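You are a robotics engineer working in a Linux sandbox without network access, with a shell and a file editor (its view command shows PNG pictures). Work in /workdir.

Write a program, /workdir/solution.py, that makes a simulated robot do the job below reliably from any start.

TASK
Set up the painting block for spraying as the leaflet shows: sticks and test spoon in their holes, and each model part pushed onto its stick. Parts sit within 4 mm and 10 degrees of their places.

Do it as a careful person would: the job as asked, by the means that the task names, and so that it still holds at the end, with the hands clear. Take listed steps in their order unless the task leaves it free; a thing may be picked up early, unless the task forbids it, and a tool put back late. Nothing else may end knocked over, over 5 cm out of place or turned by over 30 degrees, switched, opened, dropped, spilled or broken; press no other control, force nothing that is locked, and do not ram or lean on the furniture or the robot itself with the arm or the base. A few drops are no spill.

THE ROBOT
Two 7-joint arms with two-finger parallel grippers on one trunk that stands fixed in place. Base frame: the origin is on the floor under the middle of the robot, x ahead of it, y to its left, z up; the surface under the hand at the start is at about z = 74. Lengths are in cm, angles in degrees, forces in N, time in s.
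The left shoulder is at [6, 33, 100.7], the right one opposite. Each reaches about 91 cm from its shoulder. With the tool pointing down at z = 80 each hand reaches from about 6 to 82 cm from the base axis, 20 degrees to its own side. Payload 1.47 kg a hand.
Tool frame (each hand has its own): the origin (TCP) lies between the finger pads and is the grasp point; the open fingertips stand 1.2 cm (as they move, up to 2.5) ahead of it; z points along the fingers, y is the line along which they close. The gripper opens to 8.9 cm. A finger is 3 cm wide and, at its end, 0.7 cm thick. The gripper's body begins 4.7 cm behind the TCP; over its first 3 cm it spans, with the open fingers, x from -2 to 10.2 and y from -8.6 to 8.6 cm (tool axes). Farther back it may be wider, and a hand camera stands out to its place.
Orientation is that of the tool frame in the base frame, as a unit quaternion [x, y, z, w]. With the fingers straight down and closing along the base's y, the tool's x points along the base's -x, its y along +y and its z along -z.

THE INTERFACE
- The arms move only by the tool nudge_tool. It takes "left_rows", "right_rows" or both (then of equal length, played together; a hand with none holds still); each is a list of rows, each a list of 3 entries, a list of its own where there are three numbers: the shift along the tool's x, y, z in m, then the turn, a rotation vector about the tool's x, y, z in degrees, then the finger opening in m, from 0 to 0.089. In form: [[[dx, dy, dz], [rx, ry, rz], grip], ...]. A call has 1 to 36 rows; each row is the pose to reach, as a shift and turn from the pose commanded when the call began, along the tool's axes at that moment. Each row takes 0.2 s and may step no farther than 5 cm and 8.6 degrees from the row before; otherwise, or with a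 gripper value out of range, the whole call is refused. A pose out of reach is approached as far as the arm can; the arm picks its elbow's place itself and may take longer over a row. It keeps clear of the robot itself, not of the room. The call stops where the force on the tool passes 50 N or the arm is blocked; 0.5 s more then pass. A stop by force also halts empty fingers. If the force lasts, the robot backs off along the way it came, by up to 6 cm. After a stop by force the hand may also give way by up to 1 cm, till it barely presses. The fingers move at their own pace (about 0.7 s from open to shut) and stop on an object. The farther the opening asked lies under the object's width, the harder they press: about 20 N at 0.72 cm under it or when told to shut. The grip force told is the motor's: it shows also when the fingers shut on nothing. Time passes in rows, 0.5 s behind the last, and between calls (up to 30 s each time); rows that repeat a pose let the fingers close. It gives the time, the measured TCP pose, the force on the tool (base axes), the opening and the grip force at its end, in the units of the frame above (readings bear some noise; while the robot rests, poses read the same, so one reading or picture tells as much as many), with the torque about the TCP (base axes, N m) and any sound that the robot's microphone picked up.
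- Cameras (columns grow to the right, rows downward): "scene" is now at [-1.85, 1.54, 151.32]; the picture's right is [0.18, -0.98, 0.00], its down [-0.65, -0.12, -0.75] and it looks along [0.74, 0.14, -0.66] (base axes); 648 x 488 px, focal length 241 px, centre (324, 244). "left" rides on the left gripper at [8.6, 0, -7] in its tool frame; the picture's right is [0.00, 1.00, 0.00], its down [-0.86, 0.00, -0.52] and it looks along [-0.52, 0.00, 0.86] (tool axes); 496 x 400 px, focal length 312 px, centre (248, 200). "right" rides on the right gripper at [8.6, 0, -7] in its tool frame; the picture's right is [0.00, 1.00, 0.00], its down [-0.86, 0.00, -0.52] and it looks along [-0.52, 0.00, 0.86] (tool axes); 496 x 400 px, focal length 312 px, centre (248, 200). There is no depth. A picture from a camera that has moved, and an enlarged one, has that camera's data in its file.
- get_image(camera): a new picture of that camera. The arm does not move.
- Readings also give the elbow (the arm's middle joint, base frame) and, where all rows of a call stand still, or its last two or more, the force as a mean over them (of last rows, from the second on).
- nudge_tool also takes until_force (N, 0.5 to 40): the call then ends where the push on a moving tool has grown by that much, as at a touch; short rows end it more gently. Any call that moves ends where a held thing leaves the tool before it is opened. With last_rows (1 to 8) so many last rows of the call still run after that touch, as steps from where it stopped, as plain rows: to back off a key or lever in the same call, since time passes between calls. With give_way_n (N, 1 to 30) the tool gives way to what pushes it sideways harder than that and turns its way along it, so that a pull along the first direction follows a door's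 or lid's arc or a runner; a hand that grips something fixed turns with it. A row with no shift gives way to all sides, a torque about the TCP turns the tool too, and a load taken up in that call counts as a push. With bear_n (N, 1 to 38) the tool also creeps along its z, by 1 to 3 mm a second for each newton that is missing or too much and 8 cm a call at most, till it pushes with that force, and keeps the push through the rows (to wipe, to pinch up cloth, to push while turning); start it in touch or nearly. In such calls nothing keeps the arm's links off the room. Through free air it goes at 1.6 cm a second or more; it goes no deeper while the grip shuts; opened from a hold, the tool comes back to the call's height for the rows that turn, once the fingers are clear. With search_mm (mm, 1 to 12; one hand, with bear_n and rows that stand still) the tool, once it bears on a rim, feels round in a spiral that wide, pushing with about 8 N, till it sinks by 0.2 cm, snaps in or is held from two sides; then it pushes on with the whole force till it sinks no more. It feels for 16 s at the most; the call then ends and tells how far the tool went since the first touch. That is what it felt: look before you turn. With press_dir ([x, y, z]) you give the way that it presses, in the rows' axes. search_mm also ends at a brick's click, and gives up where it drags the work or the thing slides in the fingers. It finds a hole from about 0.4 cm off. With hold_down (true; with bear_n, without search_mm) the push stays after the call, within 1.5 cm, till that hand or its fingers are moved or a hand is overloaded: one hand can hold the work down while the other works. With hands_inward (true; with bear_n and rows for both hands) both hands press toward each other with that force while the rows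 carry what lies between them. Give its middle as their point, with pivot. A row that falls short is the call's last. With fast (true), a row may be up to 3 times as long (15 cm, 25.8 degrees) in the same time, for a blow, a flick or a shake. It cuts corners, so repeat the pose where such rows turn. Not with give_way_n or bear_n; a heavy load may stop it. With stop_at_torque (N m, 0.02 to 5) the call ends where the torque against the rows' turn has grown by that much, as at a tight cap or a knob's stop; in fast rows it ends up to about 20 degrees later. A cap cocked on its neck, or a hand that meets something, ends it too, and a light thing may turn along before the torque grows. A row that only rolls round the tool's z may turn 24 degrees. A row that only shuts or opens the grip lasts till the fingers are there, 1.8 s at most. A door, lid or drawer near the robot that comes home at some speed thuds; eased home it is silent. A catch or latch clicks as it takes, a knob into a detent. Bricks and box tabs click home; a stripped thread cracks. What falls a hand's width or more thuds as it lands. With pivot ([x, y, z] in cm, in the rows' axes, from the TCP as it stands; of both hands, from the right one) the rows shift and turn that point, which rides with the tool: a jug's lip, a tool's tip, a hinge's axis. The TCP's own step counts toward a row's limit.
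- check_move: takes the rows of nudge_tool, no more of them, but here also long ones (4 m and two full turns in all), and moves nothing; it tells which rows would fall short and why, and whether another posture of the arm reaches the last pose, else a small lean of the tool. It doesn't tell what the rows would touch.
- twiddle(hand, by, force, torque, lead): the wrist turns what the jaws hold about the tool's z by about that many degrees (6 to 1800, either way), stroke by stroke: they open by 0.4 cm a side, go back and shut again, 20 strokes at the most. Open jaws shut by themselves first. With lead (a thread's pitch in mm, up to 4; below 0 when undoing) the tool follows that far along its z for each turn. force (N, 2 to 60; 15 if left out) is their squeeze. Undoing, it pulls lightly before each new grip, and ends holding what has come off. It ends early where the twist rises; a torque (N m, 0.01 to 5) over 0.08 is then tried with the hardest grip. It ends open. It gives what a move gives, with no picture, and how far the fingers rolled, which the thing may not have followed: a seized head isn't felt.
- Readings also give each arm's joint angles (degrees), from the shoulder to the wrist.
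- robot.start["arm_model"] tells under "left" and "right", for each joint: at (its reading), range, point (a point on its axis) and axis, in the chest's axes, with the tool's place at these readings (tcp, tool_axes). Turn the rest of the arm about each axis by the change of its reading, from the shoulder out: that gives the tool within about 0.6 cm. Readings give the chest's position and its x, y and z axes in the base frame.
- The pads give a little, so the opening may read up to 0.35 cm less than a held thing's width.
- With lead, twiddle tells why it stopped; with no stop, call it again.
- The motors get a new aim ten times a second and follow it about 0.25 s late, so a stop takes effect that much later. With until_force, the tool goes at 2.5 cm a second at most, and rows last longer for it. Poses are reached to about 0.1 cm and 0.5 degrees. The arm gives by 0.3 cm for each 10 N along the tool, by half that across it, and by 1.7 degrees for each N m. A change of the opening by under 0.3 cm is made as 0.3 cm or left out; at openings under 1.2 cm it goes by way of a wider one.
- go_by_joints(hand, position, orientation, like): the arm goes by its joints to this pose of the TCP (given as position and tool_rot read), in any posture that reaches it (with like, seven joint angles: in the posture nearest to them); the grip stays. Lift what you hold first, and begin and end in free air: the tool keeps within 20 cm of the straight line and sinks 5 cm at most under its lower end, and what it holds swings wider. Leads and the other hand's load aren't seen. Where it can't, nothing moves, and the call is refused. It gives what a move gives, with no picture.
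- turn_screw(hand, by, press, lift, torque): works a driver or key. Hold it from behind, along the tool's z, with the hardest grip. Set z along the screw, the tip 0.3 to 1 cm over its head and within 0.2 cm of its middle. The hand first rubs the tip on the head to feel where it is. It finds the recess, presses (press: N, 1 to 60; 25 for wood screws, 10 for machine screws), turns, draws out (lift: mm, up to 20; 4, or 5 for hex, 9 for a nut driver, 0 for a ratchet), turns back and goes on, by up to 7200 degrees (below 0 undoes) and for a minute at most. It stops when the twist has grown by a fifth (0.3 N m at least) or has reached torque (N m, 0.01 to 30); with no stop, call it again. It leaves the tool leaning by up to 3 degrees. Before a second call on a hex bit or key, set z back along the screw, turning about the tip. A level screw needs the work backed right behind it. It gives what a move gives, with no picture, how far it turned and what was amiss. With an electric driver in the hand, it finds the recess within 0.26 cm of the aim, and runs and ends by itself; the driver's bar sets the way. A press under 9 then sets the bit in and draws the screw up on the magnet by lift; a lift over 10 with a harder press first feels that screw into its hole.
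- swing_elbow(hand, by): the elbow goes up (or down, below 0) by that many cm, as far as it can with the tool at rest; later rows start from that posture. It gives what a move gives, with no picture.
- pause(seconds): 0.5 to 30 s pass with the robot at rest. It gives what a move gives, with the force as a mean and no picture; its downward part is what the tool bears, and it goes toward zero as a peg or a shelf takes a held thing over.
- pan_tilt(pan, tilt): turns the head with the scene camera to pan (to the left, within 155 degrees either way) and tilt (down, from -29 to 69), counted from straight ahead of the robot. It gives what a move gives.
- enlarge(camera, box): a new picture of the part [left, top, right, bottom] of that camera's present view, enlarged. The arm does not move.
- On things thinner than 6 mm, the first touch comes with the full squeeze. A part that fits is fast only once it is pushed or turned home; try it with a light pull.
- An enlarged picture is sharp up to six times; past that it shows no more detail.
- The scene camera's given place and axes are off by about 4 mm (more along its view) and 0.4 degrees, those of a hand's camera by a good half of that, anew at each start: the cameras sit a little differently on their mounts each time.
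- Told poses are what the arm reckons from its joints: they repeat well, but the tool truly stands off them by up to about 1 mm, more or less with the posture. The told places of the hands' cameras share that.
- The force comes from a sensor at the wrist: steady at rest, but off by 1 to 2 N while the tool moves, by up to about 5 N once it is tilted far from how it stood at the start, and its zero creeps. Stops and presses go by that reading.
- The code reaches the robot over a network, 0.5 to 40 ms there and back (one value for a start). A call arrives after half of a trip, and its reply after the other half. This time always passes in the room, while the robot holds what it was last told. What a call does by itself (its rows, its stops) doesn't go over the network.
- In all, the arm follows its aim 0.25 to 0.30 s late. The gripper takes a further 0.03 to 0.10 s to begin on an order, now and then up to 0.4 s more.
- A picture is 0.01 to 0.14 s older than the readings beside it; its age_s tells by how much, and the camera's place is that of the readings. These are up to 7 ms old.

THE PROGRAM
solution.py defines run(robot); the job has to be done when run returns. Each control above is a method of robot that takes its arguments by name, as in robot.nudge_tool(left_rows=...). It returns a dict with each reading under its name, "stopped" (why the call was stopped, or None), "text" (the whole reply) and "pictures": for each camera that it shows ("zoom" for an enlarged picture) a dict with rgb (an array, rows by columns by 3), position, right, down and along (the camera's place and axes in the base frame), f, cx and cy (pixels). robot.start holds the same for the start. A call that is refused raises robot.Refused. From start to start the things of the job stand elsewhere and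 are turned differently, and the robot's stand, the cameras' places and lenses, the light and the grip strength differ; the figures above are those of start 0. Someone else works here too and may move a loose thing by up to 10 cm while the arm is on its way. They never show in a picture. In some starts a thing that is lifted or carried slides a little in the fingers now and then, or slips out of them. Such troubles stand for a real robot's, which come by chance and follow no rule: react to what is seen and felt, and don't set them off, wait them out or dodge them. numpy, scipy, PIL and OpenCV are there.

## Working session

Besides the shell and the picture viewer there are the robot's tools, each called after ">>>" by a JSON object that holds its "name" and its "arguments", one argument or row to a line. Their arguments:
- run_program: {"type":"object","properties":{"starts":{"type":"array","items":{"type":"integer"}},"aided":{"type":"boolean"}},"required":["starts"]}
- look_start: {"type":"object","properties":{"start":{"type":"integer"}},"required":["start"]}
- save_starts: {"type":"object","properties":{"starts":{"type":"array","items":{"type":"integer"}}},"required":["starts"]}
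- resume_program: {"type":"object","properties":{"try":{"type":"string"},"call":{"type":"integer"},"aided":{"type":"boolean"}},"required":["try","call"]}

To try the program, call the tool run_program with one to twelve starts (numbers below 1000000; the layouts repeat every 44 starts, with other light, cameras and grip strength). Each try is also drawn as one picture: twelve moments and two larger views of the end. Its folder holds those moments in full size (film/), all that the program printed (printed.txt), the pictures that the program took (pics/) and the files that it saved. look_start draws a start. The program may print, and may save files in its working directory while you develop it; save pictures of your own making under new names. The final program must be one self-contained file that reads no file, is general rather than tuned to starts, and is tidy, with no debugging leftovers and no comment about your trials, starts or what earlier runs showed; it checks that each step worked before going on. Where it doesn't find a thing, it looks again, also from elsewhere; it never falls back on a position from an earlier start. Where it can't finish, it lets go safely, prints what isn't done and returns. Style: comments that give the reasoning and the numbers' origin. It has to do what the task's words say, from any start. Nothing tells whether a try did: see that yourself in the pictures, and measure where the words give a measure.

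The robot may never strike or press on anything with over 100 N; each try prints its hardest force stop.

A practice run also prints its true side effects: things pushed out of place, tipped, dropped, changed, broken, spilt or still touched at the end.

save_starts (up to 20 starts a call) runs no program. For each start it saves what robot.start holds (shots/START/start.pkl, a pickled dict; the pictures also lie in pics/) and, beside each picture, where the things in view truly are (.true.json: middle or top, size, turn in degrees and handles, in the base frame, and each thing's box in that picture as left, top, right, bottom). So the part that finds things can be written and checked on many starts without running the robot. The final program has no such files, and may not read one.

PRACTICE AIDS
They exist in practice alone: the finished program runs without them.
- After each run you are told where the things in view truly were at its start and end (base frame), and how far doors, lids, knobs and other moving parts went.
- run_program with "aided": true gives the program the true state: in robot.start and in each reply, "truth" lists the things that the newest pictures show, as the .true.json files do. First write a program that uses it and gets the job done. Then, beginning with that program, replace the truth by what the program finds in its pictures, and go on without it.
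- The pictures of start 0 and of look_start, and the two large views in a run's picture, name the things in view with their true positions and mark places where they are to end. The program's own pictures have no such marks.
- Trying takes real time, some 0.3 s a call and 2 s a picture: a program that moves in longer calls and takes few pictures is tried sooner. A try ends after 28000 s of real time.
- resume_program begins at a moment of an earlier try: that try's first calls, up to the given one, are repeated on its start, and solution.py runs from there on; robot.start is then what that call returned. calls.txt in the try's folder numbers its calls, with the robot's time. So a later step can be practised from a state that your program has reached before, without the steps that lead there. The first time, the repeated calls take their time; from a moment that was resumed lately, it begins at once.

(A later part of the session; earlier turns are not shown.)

```bash
cd /workdir/dev && ls src && wc -l src/*.py && cat src/00* 2>/dev/null; cat src/10_shapes.py
```

```text
10_shapes.py
20_vision.py
30_find.py
40_room.py
50_arm.py
60_plan.py
70_bench.py
80_job.py
  249 src/10_shapes.py
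  264 src/20_vision.py
  131 src/30_find.py
   80 src/40_room.py
  237 src/50_arm.py
   97 src/60_plan.py
  291 src/70_bench.py
  202 src/80_job.py
 1551 total
"""Sets up the painting block for spraying, in the order of its leaflet.

Things are found by fitting the outlines of simple solid models to the pictures:
roughly with the head camera, finely with the camera of the hand that works.
Lengths are in cm, angles in degrees, forces in N; a pose is a 4 x 4 matrix.
"""
import functools
import itertools
from collections import namedtuple

import cv2
import numpy as np
from scipy.spatial import ConvexHull
from scipy.spatial.transform import Rotation

TABLE = 74.0  # height of the work surface, from the robot's description
X, Y, Z = np.eye(3)


# --------------------------------------------------------------------- poses

def shift(by):
    by = np.asarray(by, float)
    pose = np.zeros(by.shape[:-1] + (4, 4)) + np.eye(4)
    pose[..., :3, 3] = by
    return pose


def turn(axis, degrees=1.0):
    vector = np.asarray(degrees, float)[..., None] * axis
    pose = shift(0 * vector)
    matrices = Rotation.from_rotvec(vector.reshape(-1, 3), degrees=True).as_matrix()
    pose[..., :3, :3] = matrices.reshape(vector.shape + (3,))
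    return pose


def motion(values):
    """The pose for a shift and a rotation vector, given as six numbers."""
    return shift(values[:3]) @ turn(values[3:6])


def upright(x, y, z, yaw=0.0):
    return shift([x, y, z]) @ turn(Z, yaw)


def apply(pose, points):
    """Points given in a pose's frame, in the frame that the pose is given in."""
    return np.asarray(points, float) @ pose[:3, :3].T + pose[:3, 3]


def origin(pose):
    return pose[..., :3, 3]


def yaw_of(pose):
    return np.degrees(np.arctan2(pose[1, 0], pose[0, 0]))


def lean_of(pose):
    return np.degrees(np.arccos(np.clip(pose[2, 2], -1, 1)))


def rotvec(pose):
    return Rotation.from_matrix(pose[..., :3, :3]).as_rotvec(degrees=True)


def wrap(degrees):
    return (degrees + 180) % 360 - 180


def length(vectors):
    return np.linalg.norm(vectors, axis=-1)


inverse = np.linalg.inv


# -------------------------------------------------------------------- shapes
# All sizes of the things were measured in enlarged pictures of them.

class Solid:
    """A convex piece of a thing. Its tone is a key of TONES, or 'mask' if it only hides others."""

    def __init__(self, points, tone=None):
        hull = ConvexHull(points)
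        self.points = hull.points[hull.vertices]
        self.planes = np.unique(hull.equations.round(5), axis=0)
        self.middle = (self.points.min(0) + self.points.max(0)) / 2
        self.radius = length(self.points - self.middle).max()
        self.tone = tone


def lathe(profile, tone=None, pose=np.eye(4)):
    """The solid that a list of (height, radius) sweeps round the z axis."""
    angles = np.radians(np.arange(0, 360, 15))
    points = [(r * np.cos(a), r * np.sin(a), h) for h, r in profile for a in angles]
    return Solid(apply(pose, points), tone)


def rod(radius, bottom, top, tone=None, at=(0, 0)):
    return lathe([(bottom, radius), (top, radius)], tone, shift([*at, 0]))


def box(xs, ys, zs, tone=None):
    return Solid(list(itertools.product(xs, ys, zs)), tone)


def stick_solids(top, colour):
    """The ends are pieces of their own, so that they weigh enough in a fit."""
    return [rod(.3, .4, top - .4, 'wood'), rod(.65, 3.6, 6.0, colour),
            lathe([(0, .13), (.36, .3), (.5, .3)], 'wood'),
            lathe([(top - .5, .3), (top - .15, .3), (top, .2)], 'wood')]


def spoon_solids():
    sections = ((7.7, .33, .04, -.22), (8.3, .8, .18, -.27), (9.4, 1.2, .28, -.35),
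                (10.65, 1.03, .26, -.31), (11.42, .48, .09, -.2))  # height, half width, rim, keel
    bowl = [(side * x, y, h) for h, w, rim, keel in sections
            for x, y in ((w, rim), (w, rim - .1), (0, keel)) for side in (1, -1)]
    return [rod(.3, .4, 8.0, 'grey'), Solid(bowl, 'grey'), lathe([(0, .13), (.36, .3), (.5, .3)], 'grey')]


def hole_marks(at, top, ring=None):
    """The mouth of a hole, and the coloured ring round it."""
    return [rod(.31, top + .01, top + .02, 'dark', at)] + ([rod(.86, top, top + .01, ring, at)] if ring else [])


# A way to hold a thing: the point between the pads, the width there, the lowest height that the
# pads may cover, how much less it is liked, and the turn from closing along the thing's y.
Hold = namedtuple('Hold', 'point width floor cost spin', defaults=(0, 0))


class Kind:
    """A kind of thing. Its frame has the origin at the middle of its lower end and z up; a tank's
    tail and the width of the spoon's bowl lie along x.

    `falls` are the turns (axis, degrees) in which it can rest on the table; `socket` is how deep
    a stick goes into it, None for what goes into a hole itself."""

    def __init__(self, name, solids, holds, falls, socket=None, keyed=False):
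        self.name, self.holds, self.socket, self.keyed = name, holds, socket, keyed
        self.solids = solids + (hole_marks((0, 0), solids[0].points[:, 2].min() - .02) if socket else [])
        self.points = np.vstack([solid.points for solid in solids])
        self.height = self.points[:, 2].max()
        self.size = 2 * length(self.points - self.height / 2 * Z).max()
        self.stances = [self.settled(turn(*fall), 0) for fall in falls]

    def settled(self, pose, level):
        """The pose raised or lowered until the thing rests on a level."""
        lowest = pose[2, 3] if lean_of(pose) < 20 else apply(pose, self.points)[:, 2].min()
        return shift((level - lowest) * Z) @ pose


BY_COLLAR = Hold(5.3 * Z, 1.3, 3.0, 5)
ENDS_AND_SIDE = ((Y, 0), (Y, 90), (Y, 180))

TALL = Kind('tall stick', stick_solids(12.5, 'red'),
            [Hold(8.9 * Z, .6, 8.4), Hold(9.5 * Z, .6, 6.3, 3), BY_COLLAR], [(Y, 90)])
SHORT = Kind('short stick', stick_solids(8.5, 'yellow'),
             [Hold(7.1 * Z, .6, 6.25), Hold(7.3 * Z, .6, 6.6, .7), Hold(7.45 * Z, .6, 6.95, 1.4), BY_COLLAR],
             [(Y, 90)])
SPOON = Kind('test spoon', spoon_solids(),
             [Hold(9.6 * Z, .63, 8.3), Hold(10 * Z, .63, 9.1, 1.6), Hold(10.4 * Z, .63, 9.95, 3.3),
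              Hold(9.6 * Z, 2.35, 8.3, 4, 90), Hold(9.6 * Z, 2.35, 7, 6, 90), Hold(5.3 * Z, .6, 3.0, 9, 90)],
             [(X, 90), (X, -90)], keyed=True)
TANK = Kind('drop tank', [
    lathe([(-3.85, .21), (-3.45, .7), (-2.5, 1.08), (-1.43, 1.17), (1.06, 1.17), (2.53, .73), (3.88, .12)],
          'olive', shift(1.06 * Z) @ turn(Y, 90)),
    rod(.28, 2.1, 2.35, None, (-1.27, 0))],
    [Hold(1.06 * Z + x * X, 2.32, .2, 3 * abs(x)) for x in (0, -1.1, 1.1)] + [Hold(1.06 * Z, 7.73, .15, 7, 90)],
    [(X, roll) for roll in range(0, 360, 30)], 1.6, keyed=True)
COWLING = Kind('cowling', [
    lathe([(0, 1.9), (1.52, 1.9), (2.3, 1.48)], 'grey'),
    rod(1.25, 2.3, 2.31, 'dark'),
    lathe([(2.3, .44), (2.5, .3)], 'white')], [Hold(.9 * Z, 3.8, .2)], ENDS_AND_SIDE, 1.6)
WHEEL = Kind('wheel', [
    lathe([(0, 1.3), (.28, 1.7), (1.17, 1.7), (1.47, 1.3)], 'dark'),
    lathe([(1.47, .9), (1.57, .8)], 'white')], [Hold(.72 * Z, 3.4, .2)], ENDS_AND_SIDE, 1.1)
SPINNER = Kind('spinner', [
    lathe([(0, 1.3), (1.12, 1.3), (2.0, 1.0), (2.66, .5), (2.8, .08)], 'white')],
    [Hold(.7 * Z, 2.6, .2)], ((Y, 0), (Y, 90), (Y, 109)), 1.6)
PARTS = (TANK, COWLING, WHEEL, SPINNER)
KINDS = (TALL, SHORT, SPOON) + PARTS

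# The block's frame: origin on the table under its middle, x toward the white hole.
BLOCK_TOP, BLOCK_HOLE_DEPTH = 3.6, 2.8
RED_HOLES = [(u, 3.0) for u in (-10.0, -4.2, 1.6, 7.4)]
YELLOW_HOLES = [(u, -3.0) for u, _ in RED_HOLES]
WHITE_HOLE = (11.2, 0.0)
RINGS = ([(at, 'red') for at in RED_HOLES] + [(at, 'yellow') for at in YELLOW_HOLES]
         + [(WHITE_HOLE, 'white')])
BLOCK = [box((-12.9, 12.9), (-5.7, 5.7), (0, 1.6), 'dark'),
         box((-12.6, 12.6), (-5.4, 5.4), (1.6, BLOCK_TOP), 'wood')]
BLOCK += [mark for at, tone in RINGS for mark in hole_marks(at, BLOCK_TOP, tone)]

# The stand holds the sticks and the spoon in 3 x 3 holes.
STAND_TOP, STAND_HOLE_DEPTH, PITCH = 2.6, 2.0, 4.2
STAND_HOLES = ([(TALL, (PITCH * i, PITCH * j)) for i, j in ((1, 0), (1, 1), (0, 1), (-1, 1))]
               + [(SHORT, (PITCH * i, PITCH * j)) for i, j in ((1, -1), (0, -1), (-1, -1), (-1, 0))]
               + [(SPOON, (0, 0))])
STAND = [box((-6, 6), (-6, 6), (0, STAND_TOP - .02)),
         box((-6, 6), (-6, 6), (STAND_TOP - .02, STAND_TOP))]
STAND += [mark for _, at in STAND_HOLES for mark in hole_marks(at, STAND_TOP)]

# The leaflet is an A3 card that leans back by 30 degrees; origin at the middle of its foot.
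LEAFLET = [Solid(apply(turn(Y, 30), box((0, .1), (-21, 21), (0, 29.7)).points), 'white')]


# The hand, in the tool frame. Its camera's place is that of the robot's description.
WIDE = 8.88
HAND_CAMERA = np.array([[0, -.8557, -.5175, 8.6], [1, 0, 0, 0], [0, -.5175, .8557, -7], [0, 0, 0, 1]])
DOWN = np.diag([-1.0, 1, -1, 1])
PAD_HALF, PAD_CORNER, PAD_THICK, TIP = 1.6, .4, .7, 2.5


def fingertip(opening):
    """How far the fingertips stand ahead of the TCP: they swing back as they open."""
    return np.interp(opening, (2.5, 5, WIDE), (TIP, 2.4, 1.2))


def finger_boxes(opening):
    """(xs, ys, zs) of the pad, its backing, the knuckle and the links of both fingers."""
    tip, half = fingertip(opening), opening / 2
    pieces = [(PAD_HALF, (half, half + PAD_THICK), (tip - 3.75, tip)),
              (.85, (half + PAD_THICK, half + 1.2), (tip - 3.75, tip - 1)),
              (1.4, (half + .3, half + 1.7), (tip - 5.4, tip - 3.6)),
              (.8, (half + .3, half + 3.4), (tip - 6.0, tip - 4.8)),
              (.8, (half + .3, min(half + 5, 8.6)), (-8, tip - 6.0))]
    return [((-x, x), sorted(side * y for y in ys), zs) for x, ys, zs in pieces for side in (1, -1)]


BODY_BOXES = [((-2, 2.7), (-5.1, 5.1), (-8, -4.7)), ((-3.5, 3.7), (-5.1, 5.1), (-15, -8)),
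              ((-5.5, -3), (-1.7, 1.7), (-11.6, -8)), ((3.5, 8), (-1.2, 1.2), (-12, -8.5)),
              ((7.3, 10.8), (-1.3, 1.3), (-9.6, -6.3))]


def open_fingertips():
    """The exact ends of the wide open fingers: a plate with round corners under a smaller rubber
    pad. Masks cover where they join the rest of the hand."""
    layers = ((0, .12, .27), (.2, 0, .37), (.69, 0, .37))  # depth, inset, corner radius
    solids = []
    for side in (1, -1):
        points = [(end * (1.58 - inset - r + r * np.cos(a)), side * (WIDE / 2 + depth), z)
                  for depth, inset, r in layers for end in (1, -1) for a in np.radians([0, 30, 60, 90])
                  for z in (-2.4, 1.2 - inset - r + r * np.sin(a))]
        solids += [Solid(points, 'dark'),
                   box((-1.7, 1.7), (4.4 * side, 5.3 * side), (-2.6, -1.6), 'mask'),
                   box((-1.7, 1.7), (4.6 * side, 5.3 * side), (-2.6, -.3), 'mask')]
    return solids
```

```bash
cd /workdir/dev && cat src/70_bench.py
```

```text
# ----------------------------------------------------------------- the bench

SEEN = .45  # a true match scores 0.6 to 0.85, bare table or another thing mostly under 0.4
HANDY = np.array([50, 0, TABLE])  # both arms reach here with ease


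class Thing:
    def __init__(self, kind, pose):
        self.kind, self.pose = kind, pose

    def middle(self):
        return apply(self.pose, self.kind.height / 2 * Z)


class Fixture:
    """The block or the stand: something flat with holes."""

    def __init__(self, name, solids, top, depth):
        self.name, self.solids, self.top, self.depth = name, solids, top, depth
        self.pose, self.slots = np.eye(4), []

    def move(self, pose):
        for slot in self.slots:
            if slot.thing:
                slot.thing.pose = pose @ inverse(self.pose) @ slot.thing.pose
        self.pose = pose


class Slot:
    """A place for a thing: in a hole of a fixture, or on the stick of the slot `under`."""

    def __init__(self, fixture, kind, hole, ring=None, under=None):
        self.fixture, self.kind, self.hole, self.under = fixture, kind, hole, under
        self.marks = hole_marks(hole, fixture.top, ring)
        self.depth = kind.socket or fixture.depth
        self.thing = None
        fixture.slots.append(self)

    def __str__(self):
        number = [slot for slot in self.fixture.slots if slot.kind is self.kind].index(self) + 1
        return f'{self.kind.name} {number}'

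    def stick(self):
        return self.under and self.under.thing

    def pivot(self):
        """The middle of the hole, about which a stick leans in its play."""
        return shift(apply(self.fixture.pose, [*self.hole, self.fixture.top - self.fixture.depth / 2]))

    def ideal(self):
        """The pose that the leaflet shows. Tanks lie across the block, tails away from the yellow
        row; the spoon has its back to that row."""
        height = self.fixture.top - self.fixture.depth + (self.under.kind.height - self.depth if self.under else 0)
        return self.fixture.pose @ upright(*self.hole, height, 90 if self.kind is TANK else 0)

    def goal(self):
        """The ideal pose, moved to where the top of the stick leans."""
        if not self.stick():
            return self.ideal()
        top = self.under.kind.height * Z
        return shift(apply(self.stick().pose, top) - apply(self.under.ideal(), top)) @ self.ideal()


def make_block():
    """The block with its slots in the order of the leaflet's steps 2 to 6."""
    block = Fixture('block', BLOCK, BLOCK_TOP, BLOCK_HOLE_DEPTH)

    def add_row(kind, holes, ring, parts):
        for stick, part in zip([Slot(block, kind, hole, ring) for hole in holes], parts * 2):
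            Slot(block, part, stick.hole, under=stick)

    add_row(TALL, RED_HOLES, 'red', (TANK, COWLING))
    Slot(block, SPOON, WHITE_HOLE, 'white')
    add_row(SHORT, YELLOW_HOLES, 'yellow', (WHEEL, SPINNER))
    return block


def make_stand():
    stand = Fixture('stand', STAND, STAND_TOP, STAND_HOLE_DEPTH)
    for kind, hole in STAND_HOLES:
        slot = Slot(stand, kind, hole)
        slot.thing = Thing(kind, slot.ideal())
    return stand


class Bench:
    """What is where, and the looks that keep that up to date."""

    def __init__(self, robot):
        self.robot = robot
        self.arms = [Arm(robot, 'right'), Arm(robot, 'left')]
        self.block, self.stand = make_block(), make_stand()
        self.things = [slot.thing for slot in self.stand.slots]
        self.head_mount = np.eye(4)
        self.mat = self.leaflet = None

    def slot_of(self, thing):
        return next((slot for slot in self.block.slots + self.stand.slots if slot.thing is thing), None)

    def unplaced(self, *kinds):
        return [thing for thing in self.things if thing.kind in kinds and self.slot_of(thing) not in self.block.slots]

    def missing(self, kind):
        return sum(slot.kind is kind for slot in self.block.slots) - sum(thing.kind is kind for thing in self.things)

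    def take_out(self, thing):
        if self.slot_of(thing):
            self.slot_of(thing).thing = None

    def forget(self, thing):
        self.take_out(thing)
        self.things.remove(thing)

    def bodies(self, *without):
        without += tuple(arm.load for arm in self.arms)
        return ([(fixture.solids[:2], fixture.pose) for fixture in (self.block, self.stand) if fixture not in without]
                + [(thing.kind.solids, thing.pose) for thing in self.things if thing not in without])

    def obstacles(self, *without):
        return columns(self.bodies(*without) + [leaflet_steps(self.leaflet)] + neighbouring_work(self.mat))

    def obstacles_to_come(self):
        return columns([(slot.kind.solids, slot.ideal()) for slot in self.block.slots if not slot.thing])

    def free_spots(self, thing):
        """Places on the mat with room round them; first those that both arms reach with ease."""
        cells = np.mgrid[-13:11, -26:25].reshape(2, -1).T
        points = self.mat + np.pad(cells, ((0, 0), (0, 1)))
        obstacles = np.array(self.obstacles(thing) + self.obstacles_to_come())
        room = (beside(points[:, None], obstacles.T) - np.minimum(obstacles[:, 6] - TABLE, 14) / 4).min(1)
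        worth = np.minimum(room, 6.5) - length(points - HANDY) / 10
        worth[room < thing.kind.size / 2] = -np.inf
        spots = []
        while np.isfinite(worth.max()) and len(spots) < 5:
            spots.append(shift(points[worth.argmax()]))
            worth[length(points - origin(spots[-1])) < 7] = -np.inf
        return spots

    def take_turn(self, arm):
        """One arm works at a time."""
        for other in self.arms:
            if other is not arm:
                other.park(self.obstacles())

    # Looking round

    def head_view(self, whole=None, point=None, span=None):
        return take_picture(self.robot, 'scene', self.head_mount, whole, point, span)

    def find_fixtures(self):
        """Finds mat, leaflet, block and stand with the head camera; returns the view of the mat."""
        for pan, tilt in ((10, 50), (25, 42), (-5, 56)):
            self.robot.pan_tilt(pan=pan, tilt=tilt)
            whole = self.head_view()
            mat = find_mat(whole)
            if mat is None:
                continue
            close = self.head_view(whole, mat + 2 * X + 2 * Z, 62)
            (block_score, block), (stand_score, stand) = find_block(close, mat), find_stand(close, mat)
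            if min(block_score, stand_score) > SEEN:
                self.mat, self.leaflet = mat, find_leaflet(whole, mat)
                self.block.move(block)
                self.stand.move(stand)
                return close
        raise Trouble('the block and the stand of sticks are not to be seen')

    def calibrate(self, arm):
        """Looks at the block with the hand turned three ways, to learn how its camera really sits."""
        self.take_turn(arm)
        obstacles = self.obstacles()
        middle = origin(self.block.pose) + BLOCK_TOP * Z
        poses, cost = map(np.concatenate, zip(*[arm.viewpoints(middle, far, obstacles) for far in (29, 38)]))
        if not len(poses):
            raise Trouble(f'the {arm.side} hand cannot get a look at the block')
        cost = cost + length(origin(poses) - middle) / 4
        shots = []
        arm.opening = WIDE
        for _ in range(3):
            arm.travel(poses[cost.argmin()], obstacles)
            shots.append((arm.look([]), arm.pose))
            cost = cost + 8 * ramp(length(rotvec(inverse(arm.pose) @ poses)), 120, 0)
        arm.mount, block = find_mount(shots, self.block.pose)
        self.block.move(block)

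    def prepare(self):
        for arm in self.arms:
            arm.park()
        close = self.find_fixtures()
        as_seen = self.block.pose
        for arm in self.arms:
            self.calibrate(arm)
        # The hands have found the block to a mm, and that shows how far off the head camera is.
        first = np.append(close.axes @ (origin(as_seen) - origin(self.block.pose)), np.zeros(3))
        scenes = [(close, BLOCK, lambda state: as_told(close, state) @ self.block.pose)]
        self.head_mount = inverse(motion(adjust(scenes, first, (.4, .4, .8, .4, .4, .4), .5)))
        self.take_turn(None)
        self.find_fixtures()
        self.survey()

    def survey(self):
        """Finds the things on the table anew."""
        self.take_turn(None)
        self.things = [thing for thing in self.things if self.slot_of(thing)]
        view = self.head_view(self.head_view(), self.mat + 2 * X + 2 * Z, 62)
        view.hiding = self.bodies() + [(LEAFLET, self.leaflet)]
        xs, ys = self.mat[0] + np.array([-20, 32]), self.mat[1] + np.array([-35, 31])
        self.accept(find_loose(view, xs, ys, [(kind, np.eye(4)) for kind in PARTS]))

    def accept(self, found):
        for value, kind, pose in sorted(found, key=lambda item: -item[0]):
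            thing = Thing(kind, pose)
            taken = np.array(columns(self.bodies() + [leaflet_steps(self.leaflet)]))
            if value > .55 and self.missing(kind) and beside(thing.middle(), taken.T).min() > .5:
                self.things.append(thing)

    # Looking closely

    def check_fixture(self, arm, fixture):
        """Measures a fixture in the arm's present posture, so that the arm's own error drops out."""
        view = arm.look(self.bodies(fixture))
        level = shift((TABLE - fixture.pose[2, 3]) * Z) @ fixture.pose
        value, pose = refind(view, fixture.solids, level, .8)
        if value < SEEN:  # someone has moved it
            _, pose = search(view, fixture.solids, level @ turn(Z, np.arange(-45, 46, 3)), 11, detail=4)
            value, pose = refind(view, fixture.solids, pose, 1.5)
        if value < SEEN:
            raise Trouble(f'the {fixture.name} is no longer where it was')
        fixture.move(pose)
        return value

    def check_hole(self, arm, slot):
        fixture = slot.fixture
        view = arm.look(self.bodies(fixture), apply(fixture.pose, slot.marks[0].middle), 6)
        pose = fit([view], slot.marks, fixture.pose, (.08, .08, 0, 0, 0, 0), reach=.2)
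        if score(view, slot.marks, pose) > SEEN:
            fixture.move(pose)
        return score(view, slot.marks, pose)

    def locate(self, arm, thing, reach=.6):
        """Refines a thing's pose with the hand camera; returns whether it is there."""
        kind, slot = thing.kind, self.slot_of(thing)
        view = arm.look(self.bodies(thing), thing.middle(), kind.size + 2 * reach + 1)
        yaws = (-12, -6, 0, 6, 12) if kind.keyed else (0,)
        if slot is None:
            _, pose = search(view, kind.solids, [thing.pose], reach)
            pose = fit([view], kind.solids, pose, ON_TABLE)
        elif slot.under is None:
            leans = [(0, 0, 0, a, b, yaw) for a in np.arange(-3, 3.1, .75) for b in np.arange(-3, 3.1, .75)
                     for yaw in yaws if np.hypot(a, b) < 7 / slot.depth]
            prior = upright(*origin(slot.ideal()), yaw_of(thing.pose))
            pose = best_fit(view, kind.solids, prior, (.06, .06, .03, 1.5, 1.5, 8), slot.pivot(), leans)
        else:
            prior = upright(*origin(slot.ideal()), yaw_of(thing.pose))
            moves = [(x, y, 0, 0, 0, yaw) for x in (-.25, 0, .25) for y in (-.25, 0, .25) for yaw in yaws]
            pose = best_fit(view, kind.solids, prior, (.3, .3, .1, 3, 3, 15), shift(origin(prior) + Z), moves)
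        value = score(view, kind.solids, pose)
        if value > .35:
            thing.pose = pose
        return value

    def check_grip(self, arm):
        """Measures how the held thing sits in the fingers. They leave it free to slide and turn
        only in the plane of their pads."""
        kind, pose = arm.load.kind, arm.pose @ arm.grip
        if not arm.holds():
            raise Trouble(f'the {kind.name} has left the fingers')
        view = arm.look([], apply(pose, kind.height / 2 * Z), kind.size + 2)
        view.hiding = view.hiding[:1]
        # In the shade of the fingers white and grey say nothing.
        solids = [Solid(solid.points, None if solid.tone in ('white', 'grey') else solid.tone) for solid in kind.solids]
        frame = upright(*apply(pose, arm.hold.point), yaw_of(arm.pose @ turn(Z, 90)) - 90)
        near = [(x, 0, 0, 0, a, 0) for x in (-.3, 0, .3) for a in (-3, -1.5, 0, 1.5, 3)]
        far = [(x, 0, z, 0, a, 0) for x in (-.7, -.35, 0, .35, .7) for z in (-1, -.5, 0, .4) for a in range(-12, 13, 3)]
        kept = best_fit(view, solids, pose, (.15, .06, .05, .6, 2, 2), frame, near)
        slid = best_fit(view, solids, pose, (.3, .06, .3, .6, 6, 2), frame, far)
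        # One picture tells little about depth, so a slide is believed only where it fits clearly better.
        if sharp_score(view, solids, slid) > sharp_score(view, solids, kept) + .08:
            kept = slid
        arm.grip = inverse(arm.pose) @ kept
        return sharp_score(view, solids, kept)

    def vantage(self, arm, pose, solids, target, hiding):
        """A pose over the work near the given one, from which the hand camera sees most of a target."""
        across = pose[:3, 1] * [1, 1, 0]
        steps = np.array([a * across + b * np.cross(across, Z) for a in (0, -5, 5, -8, 8) for b in (0, -4, 4)])
        poses = shift(steps) @ arm.overhead(pose)
        seen = np.array([outline(arm.camera(pose, hiding), solids, target).seen for pose in poses])
        cost = arm.effort(poses, arm.width, self.obstacles()) / 30 + length(steps) / 60 - seen
        return poses[cost.argmin()]
```

```bash
cd /workdir/dev && cat src/80_job.py; cat wrap.py
```

```text
# ------------------------------------------------------------------- the job

AWKWARD = 9  # a plan that costs more leaves under 4 mm of room, or has the arm near a limit
# Where to try after meeting a rim: (toward the camera, sideways). Holes catch from 1.7 mm off.
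PROBES = ((0, 0), (0, 0), (.2, 0), (-.2, 0), (0, .2), (0, -.2), (.4, 0), (-.4, 0))


class Job(Bench):

    # Handling

    def pick(self, plan):
        arm, thing, kind, slot = plan.arm, plan.thing, plan.thing.kind, self.slot_of(plan.thing)
        self.take_turn(arm)
        tool = inverse(thing.pose) @ plan.pick
        arm.opening = plan.opening
        arm.travel(self.vantage(arm, plan.pick, kind.solids, thing.pose, self.bodies(thing)), self.obstacles())
        if slot:
            self.check_fixture(arm, slot.fixture)
        self.confirm(plan, tool, 1.6)
        arm.reach(arm.overhead(thing.pose @ tool))
        overlap = apply(thing.pose, kind.points)[:, 2].max() - apply(plan.pick, arm.outer_points())[:, 2].min()
        arm.reach(shift((max(overlap, 2.2) + 1) * Z) @ thing.pose @ tool, 2.5)
        self.confirm(plan, tool, .6)
        arm.reach(thing.pose @ tool, .4, until_force=6)
        arm.set_fingers(0)
        if abs(arm.width - plan.hold.width) > PADS_GIVE:
            width = arm.width
            arm.set_fingers(plan.opening)
            raise Trouble(f'the fingers closed to {width} cm instead of on the {kind.name}')
        arm.load, arm.hold, arm.grip = thing, plan.hold, inverse(arm.pose) @ thing.pose
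        self.take_out(thing)
        arm.reach(shift(STRAIGHT_LIFT * (thing.pose[:3, 2] if slot else Z)) @ arm.pose, 1.0)

    def confirm(self, plan, tool, reach):
        """Makes sure that the thing to pick is still where the plan expects it."""
        if self.locate(plan.arm, plan.thing, reach) < .35:
            self.forget(plan.thing)
            raise Trouble(f'the {plan.thing.kind.name} is no longer where it was')
        if length(origin(plan.thing.pose @ tool) - origin(plan.pick)) > 1:
            raise Trouble(f'the {plan.thing.kind.name} is not quite where it was')

    def mount(self, arm, place, slot):
        """Brings the held thing into its hole or onto its stick. Thing and target are measured
        by the same camera just before, so that its errors cancel."""
        thing, stick = arm.load, slot.stick()
        spin = turn(Z, 0 if thing.kind.keyed else yaw_of(inverse(slot.goal()) @ place @ arm.grip))

        def tool(height):
            return shift(height * Z) @ slot.goal() @ spin @ inverse(arm.grip)

        target = (stick.kind.solids, stick.pose) if stick else (slot.marks, slot.fixture.pose)
        arm.travel(self.vantage(arm, tool(0), *target, self.bodies(stick)), self.obstacles())
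        self.check_fixture(arm, slot.fixture)
        if stick:
            self.locate(arm, stick)
        self.check_grip(arm)
        opening = arm.hold.width + RELEASE_SLACK
        if np.isinf(arm.effort(tool(0)[None], opening, self.obstacles(stick), 0)):
            raise Trouble(f'as the {thing.kind.name} now sits in the fingers, they have no room')
        arm.reach(arm.overhead(tool(0)))
        across = place[:3, 1] * [1, 1, 0]
        for forth, aside in PROBES:
            arm.reach(tool(slot.depth + .8), 2.0)
            self.locate(arm, stick) if stick else self.check_hole(arm, slot)
            self.check_grip(arm)
            probe = shift(forth * np.cross(Z, across) + aside * across)
            arm.reach(probe @ tool(slot.depth + .4), .3)
            arm.line(probe @ tool(-.8), .15, until_force=5)
            short = arm.pose[2, 3] - tool(0)[2, 3]
            if short < slot.depth - .5 or not arm.holds():
                break
            # The rim's height is known, so the touch tells how low the thing hangs in the fingers.
            arm.grip = inverse(arm.pose) @ shift((slot.depth - short) * Z) @ arm.pose @ arm.grip
        else:
            raise Trouble(f'the {thing.kind.name} stops on the rim')
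        if short > .15:
            arm.line(probe @ tool(-.8), .15, until_force=9)
        slot.thing = thing
        self.let_go(arm)

    def let_go(self, arm):
        thing = arm.load
        thing.pose, arm.load = arm.pose @ arm.grip, None
        arm.set_fingers(arm.hold.width + RELEASE_SLACK)
        arm.reach(shift(STRAIGHT_LIFT * Z) @ arm.pose, 1.0)
        arm.rise()
        if not self.slot_of(thing):
            thing.pose = upright(*origin(thing.pose)[:2], TABLE, yaw_of(thing.pose))
        if self.locate(arm, thing) < .35:
            self.forget(thing)
            raise Trouble(f'the {thing.kind.name} is not where the fingers left it')

    def set_down(self, arm, place):
        """Stands the held part on the table."""
        pose = place @ arm.grip
        pose = upright(*origin(pose)[:2], TABLE, yaw_of(pose))
        arm.travel(arm.overhead(place), self.obstacles())
        self.check_grip(arm)
        arm.reach(shift(3.5 * Z) @ pose @ inverse(arm.grip), 2.5)
        arm.line(shift(-.4 * Z) @ pose @ inverse(arm.grip), .25, until_force=4)
        self.let_go(arm)

    # Deciding

    def plan_for(self, slot, thing, limit, *gone):
        goals = alike(Thing(slot.kind, slot.goal()))
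        return plan_move(self.arms, thing, goals, self.obstacles(thing, slot.stick(), *gone), limit)

    def stopovers(self, thing):
        """(poses, slot) where a thing can wait: parts on the mat, sticks and spoon in the stand."""
        if thing.kind in PARTS:
            return [(spins(spot), None) for spot in self.free_spots(thing)]
        free = sorted((slot for slot in self.stand.slots if not slot.thing),
                      key=lambda slot: length(origin(slot.pivot()) - HANDY))
        return [(spins(slot.ideal()), slot) for slot in free]

    def plan_relay(self, slot, limit):
        """The first of two moves that together cost less than `limit`, and the slot that it ends in."""
        best = NO_PLAN, None
        for thing in self.unplaced(slot.kind):
            for poses, stop in self.stopovers(thing):
                for choice in poses[::3, None] if thing.kind.keyed else [poses]:
                    second = self.plan_for(slot, Thing(thing.kind, choice[0]), limit, thing)
                    if second.arm:
                        first = plan_move(self.arms, thing, choice, self.obstacles(thing), limit - second.cost)
                        if first.arm:
                            best, limit = (first, stop), first.cost + second.cost - 1
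                if best[0].arm:
                    return best
        return best

    def carry(self, plan, slot):
        self.pick(plan)
        self.mount(plan.arm, plan.place, slot) if slot else self.set_down(plan.arm, plan.place)

    def fill(self, slot):
        plan = NO_PLAN
        for thing in self.unplaced(slot.kind):
            plan = min(plan, self.plan_for(slot, thing, plan.cost), key=lambda option: option.cost)
        if plan.cost > AWKWARD:
            # No stopover can make the place itself any easier.
            least = self.plan_for(slot, Thing(slot.kind, slot.goal()), np.inf).cost / 2
            relay, stop = self.plan_relay(slot, plan.cost - 4) if plan.cost > least + 5 else (NO_PLAN, None)
            if relay.arm:
                return self.carry(relay, stop)
        if not plan.arm:
            raise Trouble(f'no hand can bring a {slot.kind.name} there')
        self.carry(plan, slot)

    def clear_the_way(self):
        """Moves parts aside that the things on the block would later wall in."""
        for thing in self.unplaced(*PARTS):
            obstacles = self.obstacles(thing)
            later = plan_move(self.arms, thing, alike(thing), obstacles + self.obstacles_to_come()).cost
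            if later > AWKWARD and plan_move(self.arms, thing, alike(thing), obstacles, later - 5).arm:
                plans = (plan_move(self.arms, thing, poses, obstacles) for poses, _ in self.stopovers(thing))
                plan = next((plan for plan in plans if plan.arm), None)
                if plan:
                    self.carry(plan, None)

    def recover(self):
        """Gets the hands empty and over the work, and looks anew."""
        for arm in self.arms:
            if arm.load:
                arm.set_fingers(0)
                if arm.holds():
                    self.put_away(arm)
                else:
                    self.forget(arm.load)
                    arm.load = None
        self.survey()

    def put_away(self, arm):
        options = []
        for poses, slot in self.stopovers(arm.load):
            tools, cost = best_tools(arm, poses, arm.grip[None], arm.hold.width + RELEASE_SLACK, self.obstacles())
            options.append((cost[0] + len(options) / 2, tools[0], slot))
        _, place, slot = min(options, key=lambda option: option[0])
        self.mount(arm, place, slot) if slot else self.set_down(arm, place)

    def attempt(self, name, action, *arguments):
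        try:
            action(*arguments)
        except (Trouble, self.robot.Refused) as trouble:
            print(f'{name}: {trouble}')
            self.recover()

    def work(self):
        self.prepare()
        self.attempt('clearing the way', self.clear_the_way)
        for slot in self.block.slots:
            for _ in range(4):
                if not slot.thing and (slot.stick() or not slot.under) and self.unplaced(slot.kind):
                    self.attempt(slot, self.fill, slot)
        self.take_turn(None)


def run(robot):
    Job(robot).work()


# ======================= development wrapper
import pickle as _pk, time as _tm, traceback as _tb
np.set_printoptions(precision=2, suppress=True, linewidth=220)
_S = dict(n=0, pic=0, truth=[], t=0, log=[], view=None, all={})
_NAMES = {'tall stick': 'tall', 'short stick': 'short', 'test spoon': 'spoon', 'drop tank': 'tank', 'cowling': 'cowling', 'wheel': 'wheel', 'spinner': 'spinner'}
_print = print
def print(*a): _print('[%d %.0fs]' % (_S['n'], _S['t']), *a)
class _Spy:
    def __init__(s, r): s.r = r; s.start = r.start; s.Refused = r.Refused
    def __getattr__(s, name):
        def call(**kw):
            _S['n'] += 1
            try: r = getattr(s.r, name)(**kw)
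            except s.r.Refused as e:
                print('REFUSED', name, e); raise
            if name in ('get_image', 'enlarge'): _S['pic'] += 1; _S['truth'] = r.get('truth') or []
            else:
                ex = [l for l in r['text'].split('\n') if l and not l.startswith(('left_', 'right_', 'time_s', 'chest', 'head pan', 'left joints', 'right joints'))]
                h = 'left' if 'left_rows' in kw or kw.get('hand') == 'left' else 'right'
                _S['log'].append(dict(tag='move', n=_S['n'], name=name, h=h, kw=kw, r={k: v for k, v in r.items() if k.startswith(h) or k in ('stopped', 'time_s')}, ex=ex))
                ex = [l for l in ex if 'changed by as much' not in l]
                if ex: print('   >>', name, ' | '.join(ex)[:300], 'F', r.get(h + '_force'), 'w', r.get(h + '_gripper_width'))
            _S['t'] = r.get('time_s', _S['t'])
            return r
        return call
_take = take_picture
def take_picture(*a, **k):
    v = _take(*a, **k); v.index = _S['pic'] - 1; _S['view'] = v; return v
def _dump(v): return dict(index=v.index, pose=v.pose, f=v.f, centre=v.centre, hiding=[([s.points for s in S], p) for S, p in v.hiding])
def _true(kind, pose):
    c = apply(pose, {'cowling': 1.15, 'wheel': .75, 'drop tank': 1.1}.get(kind.name, kind.height / 2) * Z); ts = [t for t in _S['truth'] if _NAMES[kind.name] in t['name']]
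    if not ts: return ''
    t = min(ts, key=lambda t: length(c - t['centre']))
    return 'err %s tilt %.1f/%s%s' % (c - t['centre'], lean_of(pose), t['tilt'], '' if not kind.keyed else ' yaw %.1f' % wrap(yaw_of(pose) - t['yaw']))
_fit = fit
def fit(views, solids, pose, spread, frame=None, prior=None, reach=.3):
    out = _fit(views, solids, pose, spread, frame, prior, reach)
    who = _tb.extract_stack(limit=2)[0].name
    if who not in ('find_loose', 'best_fit', '<listcomp>') and hasattr(views[0], 'index'):
        _S['log'].append(dict(tag='fit', who=who, n=_S['n'], views=[_dump(v) for v in views], solids=[(s.points, s.tone) for s in solids], pose=pose, spread=spread, frame=frame, prior=prior, reach=reach, out=out, truth=_S['truth']))
    return out
_bf = best_fit
def best_fit(view, solids, prior, spread, frame, starts):
    out = _bf(view, solids, prior, spread, frame, starts)
    _S['log'].append(dict(tag='fit', who=_tb.extract_stack(limit=2)[0].name, n=_S['n'], views=[_dump(view)], solids=[(s.points, s.tone) for s in solids], pose=prior, spread=spread, frame=frame, prior=prior, starts=starts, out=out, truth=_S['truth']))
    return out
def _after(cls, name, say):
    f = getattr(cls, name)
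    def g(self, *a, **k):
        old = {arm: arm.grip for arm in getattr(self, 'arms', [])}
        r = f(self, *a, **k); _S['old'] = old; say(self, r, *a); return r
    setattr(cls, name, g)
def _before(cls, name, say):
    f = getattr(cls, name)
    def g(self, *a, **k):
        say(self, *a); return f(self, *a, **k)
    setattr(cls, name, g)
def _blk(j):
    ts = [t for t in _S['truth'] if t['name'] == 'painting block']
    return 'block %s %.2f' % (origin(j.block.pose), yaw_of(j.block.pose)) + (' true %s %s' % (ts[0]['centre'][:2], ts[0]['yaw']) if ts else '')
_after(Bench, 'calibrate', lambda j, r, arm: print('mount', arm.side, origin(arm.mount), rotvec(arm.mount), _blk(j)))
def _sv(j, r, *a):
    _S['job'] = j
    print('survey', [(t.kind.name[:5], *np.round(origin(t.pose)[:2], 1).tolist(), round(lean_of(t.pose))) for t in j.things if not j.slot_of(t)])
    print('TRUE', [(t['name'].split()[-1][:5], *t['centre'], t['tilt']) for t in _S['truth'] if t['centre'][2] < 78 or t['tilt'] > 8])
_after(Bench, 'survey', _sv)
_after(Bench, 'locate', lambda j, r, arm, th, *a: print('  locate', th.kind.name, '%.2f' % r, _true(th.kind, th.pose), *(('off', (origin(th.pose) - origin(j.slot_of(th).ideal())), '%.1f' % wrap(yaw_of(th.pose) - yaw_of(j.slot_of(th).ideal())) if th.kind.keyed else '') if j.slot_of(th) and (th.kind.socket or th.kind is SPOON) else ())))
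def _sg(j, r, arm, *a):
    k = arm.load.kind; d = arm.grip @ inverse(_S['old'][arm]); print('  grip %.2f' % (r or 0), 'w', arm.width, 'd', apply(arm.grip, arm.hold.point) - apply(_S['old'][arm], arm.hold.point), rotvec(d), _true(k, arm.pose @ arm.grip))
_after(Bench, 'check_grip', _sg)
_after(Bench, 'check_fixture', lambda j, r, arm, f: print('  fixture %.2f' % (r or 0), _blk(j) if f is j.block else ('stand %s %.2f' % (origin(f.pose), yaw_of(f.pose)))))
_after(Bench, 'check_hole', lambda j, r, arm, slot: print('  hole %.2f' % (r or 0), origin(slot.fixture.pose)))
_before(Job, 'carry', lambda j, plan, slot: print('PICK', plan.thing.kind.name, origin(plan.thing.pose), plan.arm.side, 'cost %.1f tilt %.0f w %.1f' % (plan.cost, np.degrees(np.arcsin(-plan.pick[2, 0])), plan.hold.width), '->', (slot.fixture.name, str(slot)) if slot else ('TABLE', origin(plan.place)), 'cpu %.0f' % _tm.process_time()))
_line = Arm.line
def _ln(self, target, pace=ROW_SHIFT, until_force=None):
    r = _line(self, target, pace, until_force)
    if until_force and (r or self.load): print('  touch', r, 'left', origin(self.pose) - origin(target), 'F', self.force, 'load z %.2f' % (self.pose @ self.grip)[2, 3] if self.load else '')
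    return r
Arm.line = _ln
_run = run
def run(robot):
    t = _tm.time(); c = _tm.process_time()
    try: _run(_Spy(robot))
    except Exception: _print(_tb.format_exc())
    _pk.dump(_S['log'], open('log.pkl', 'wb'))
    _print(' ' * 5000 + '\n' + 'real %.0f cpu %.0f calls %d pics %d' % (_tm.time() - t, _tm.process_time() - c, _S['n'], _S['pic']))
```

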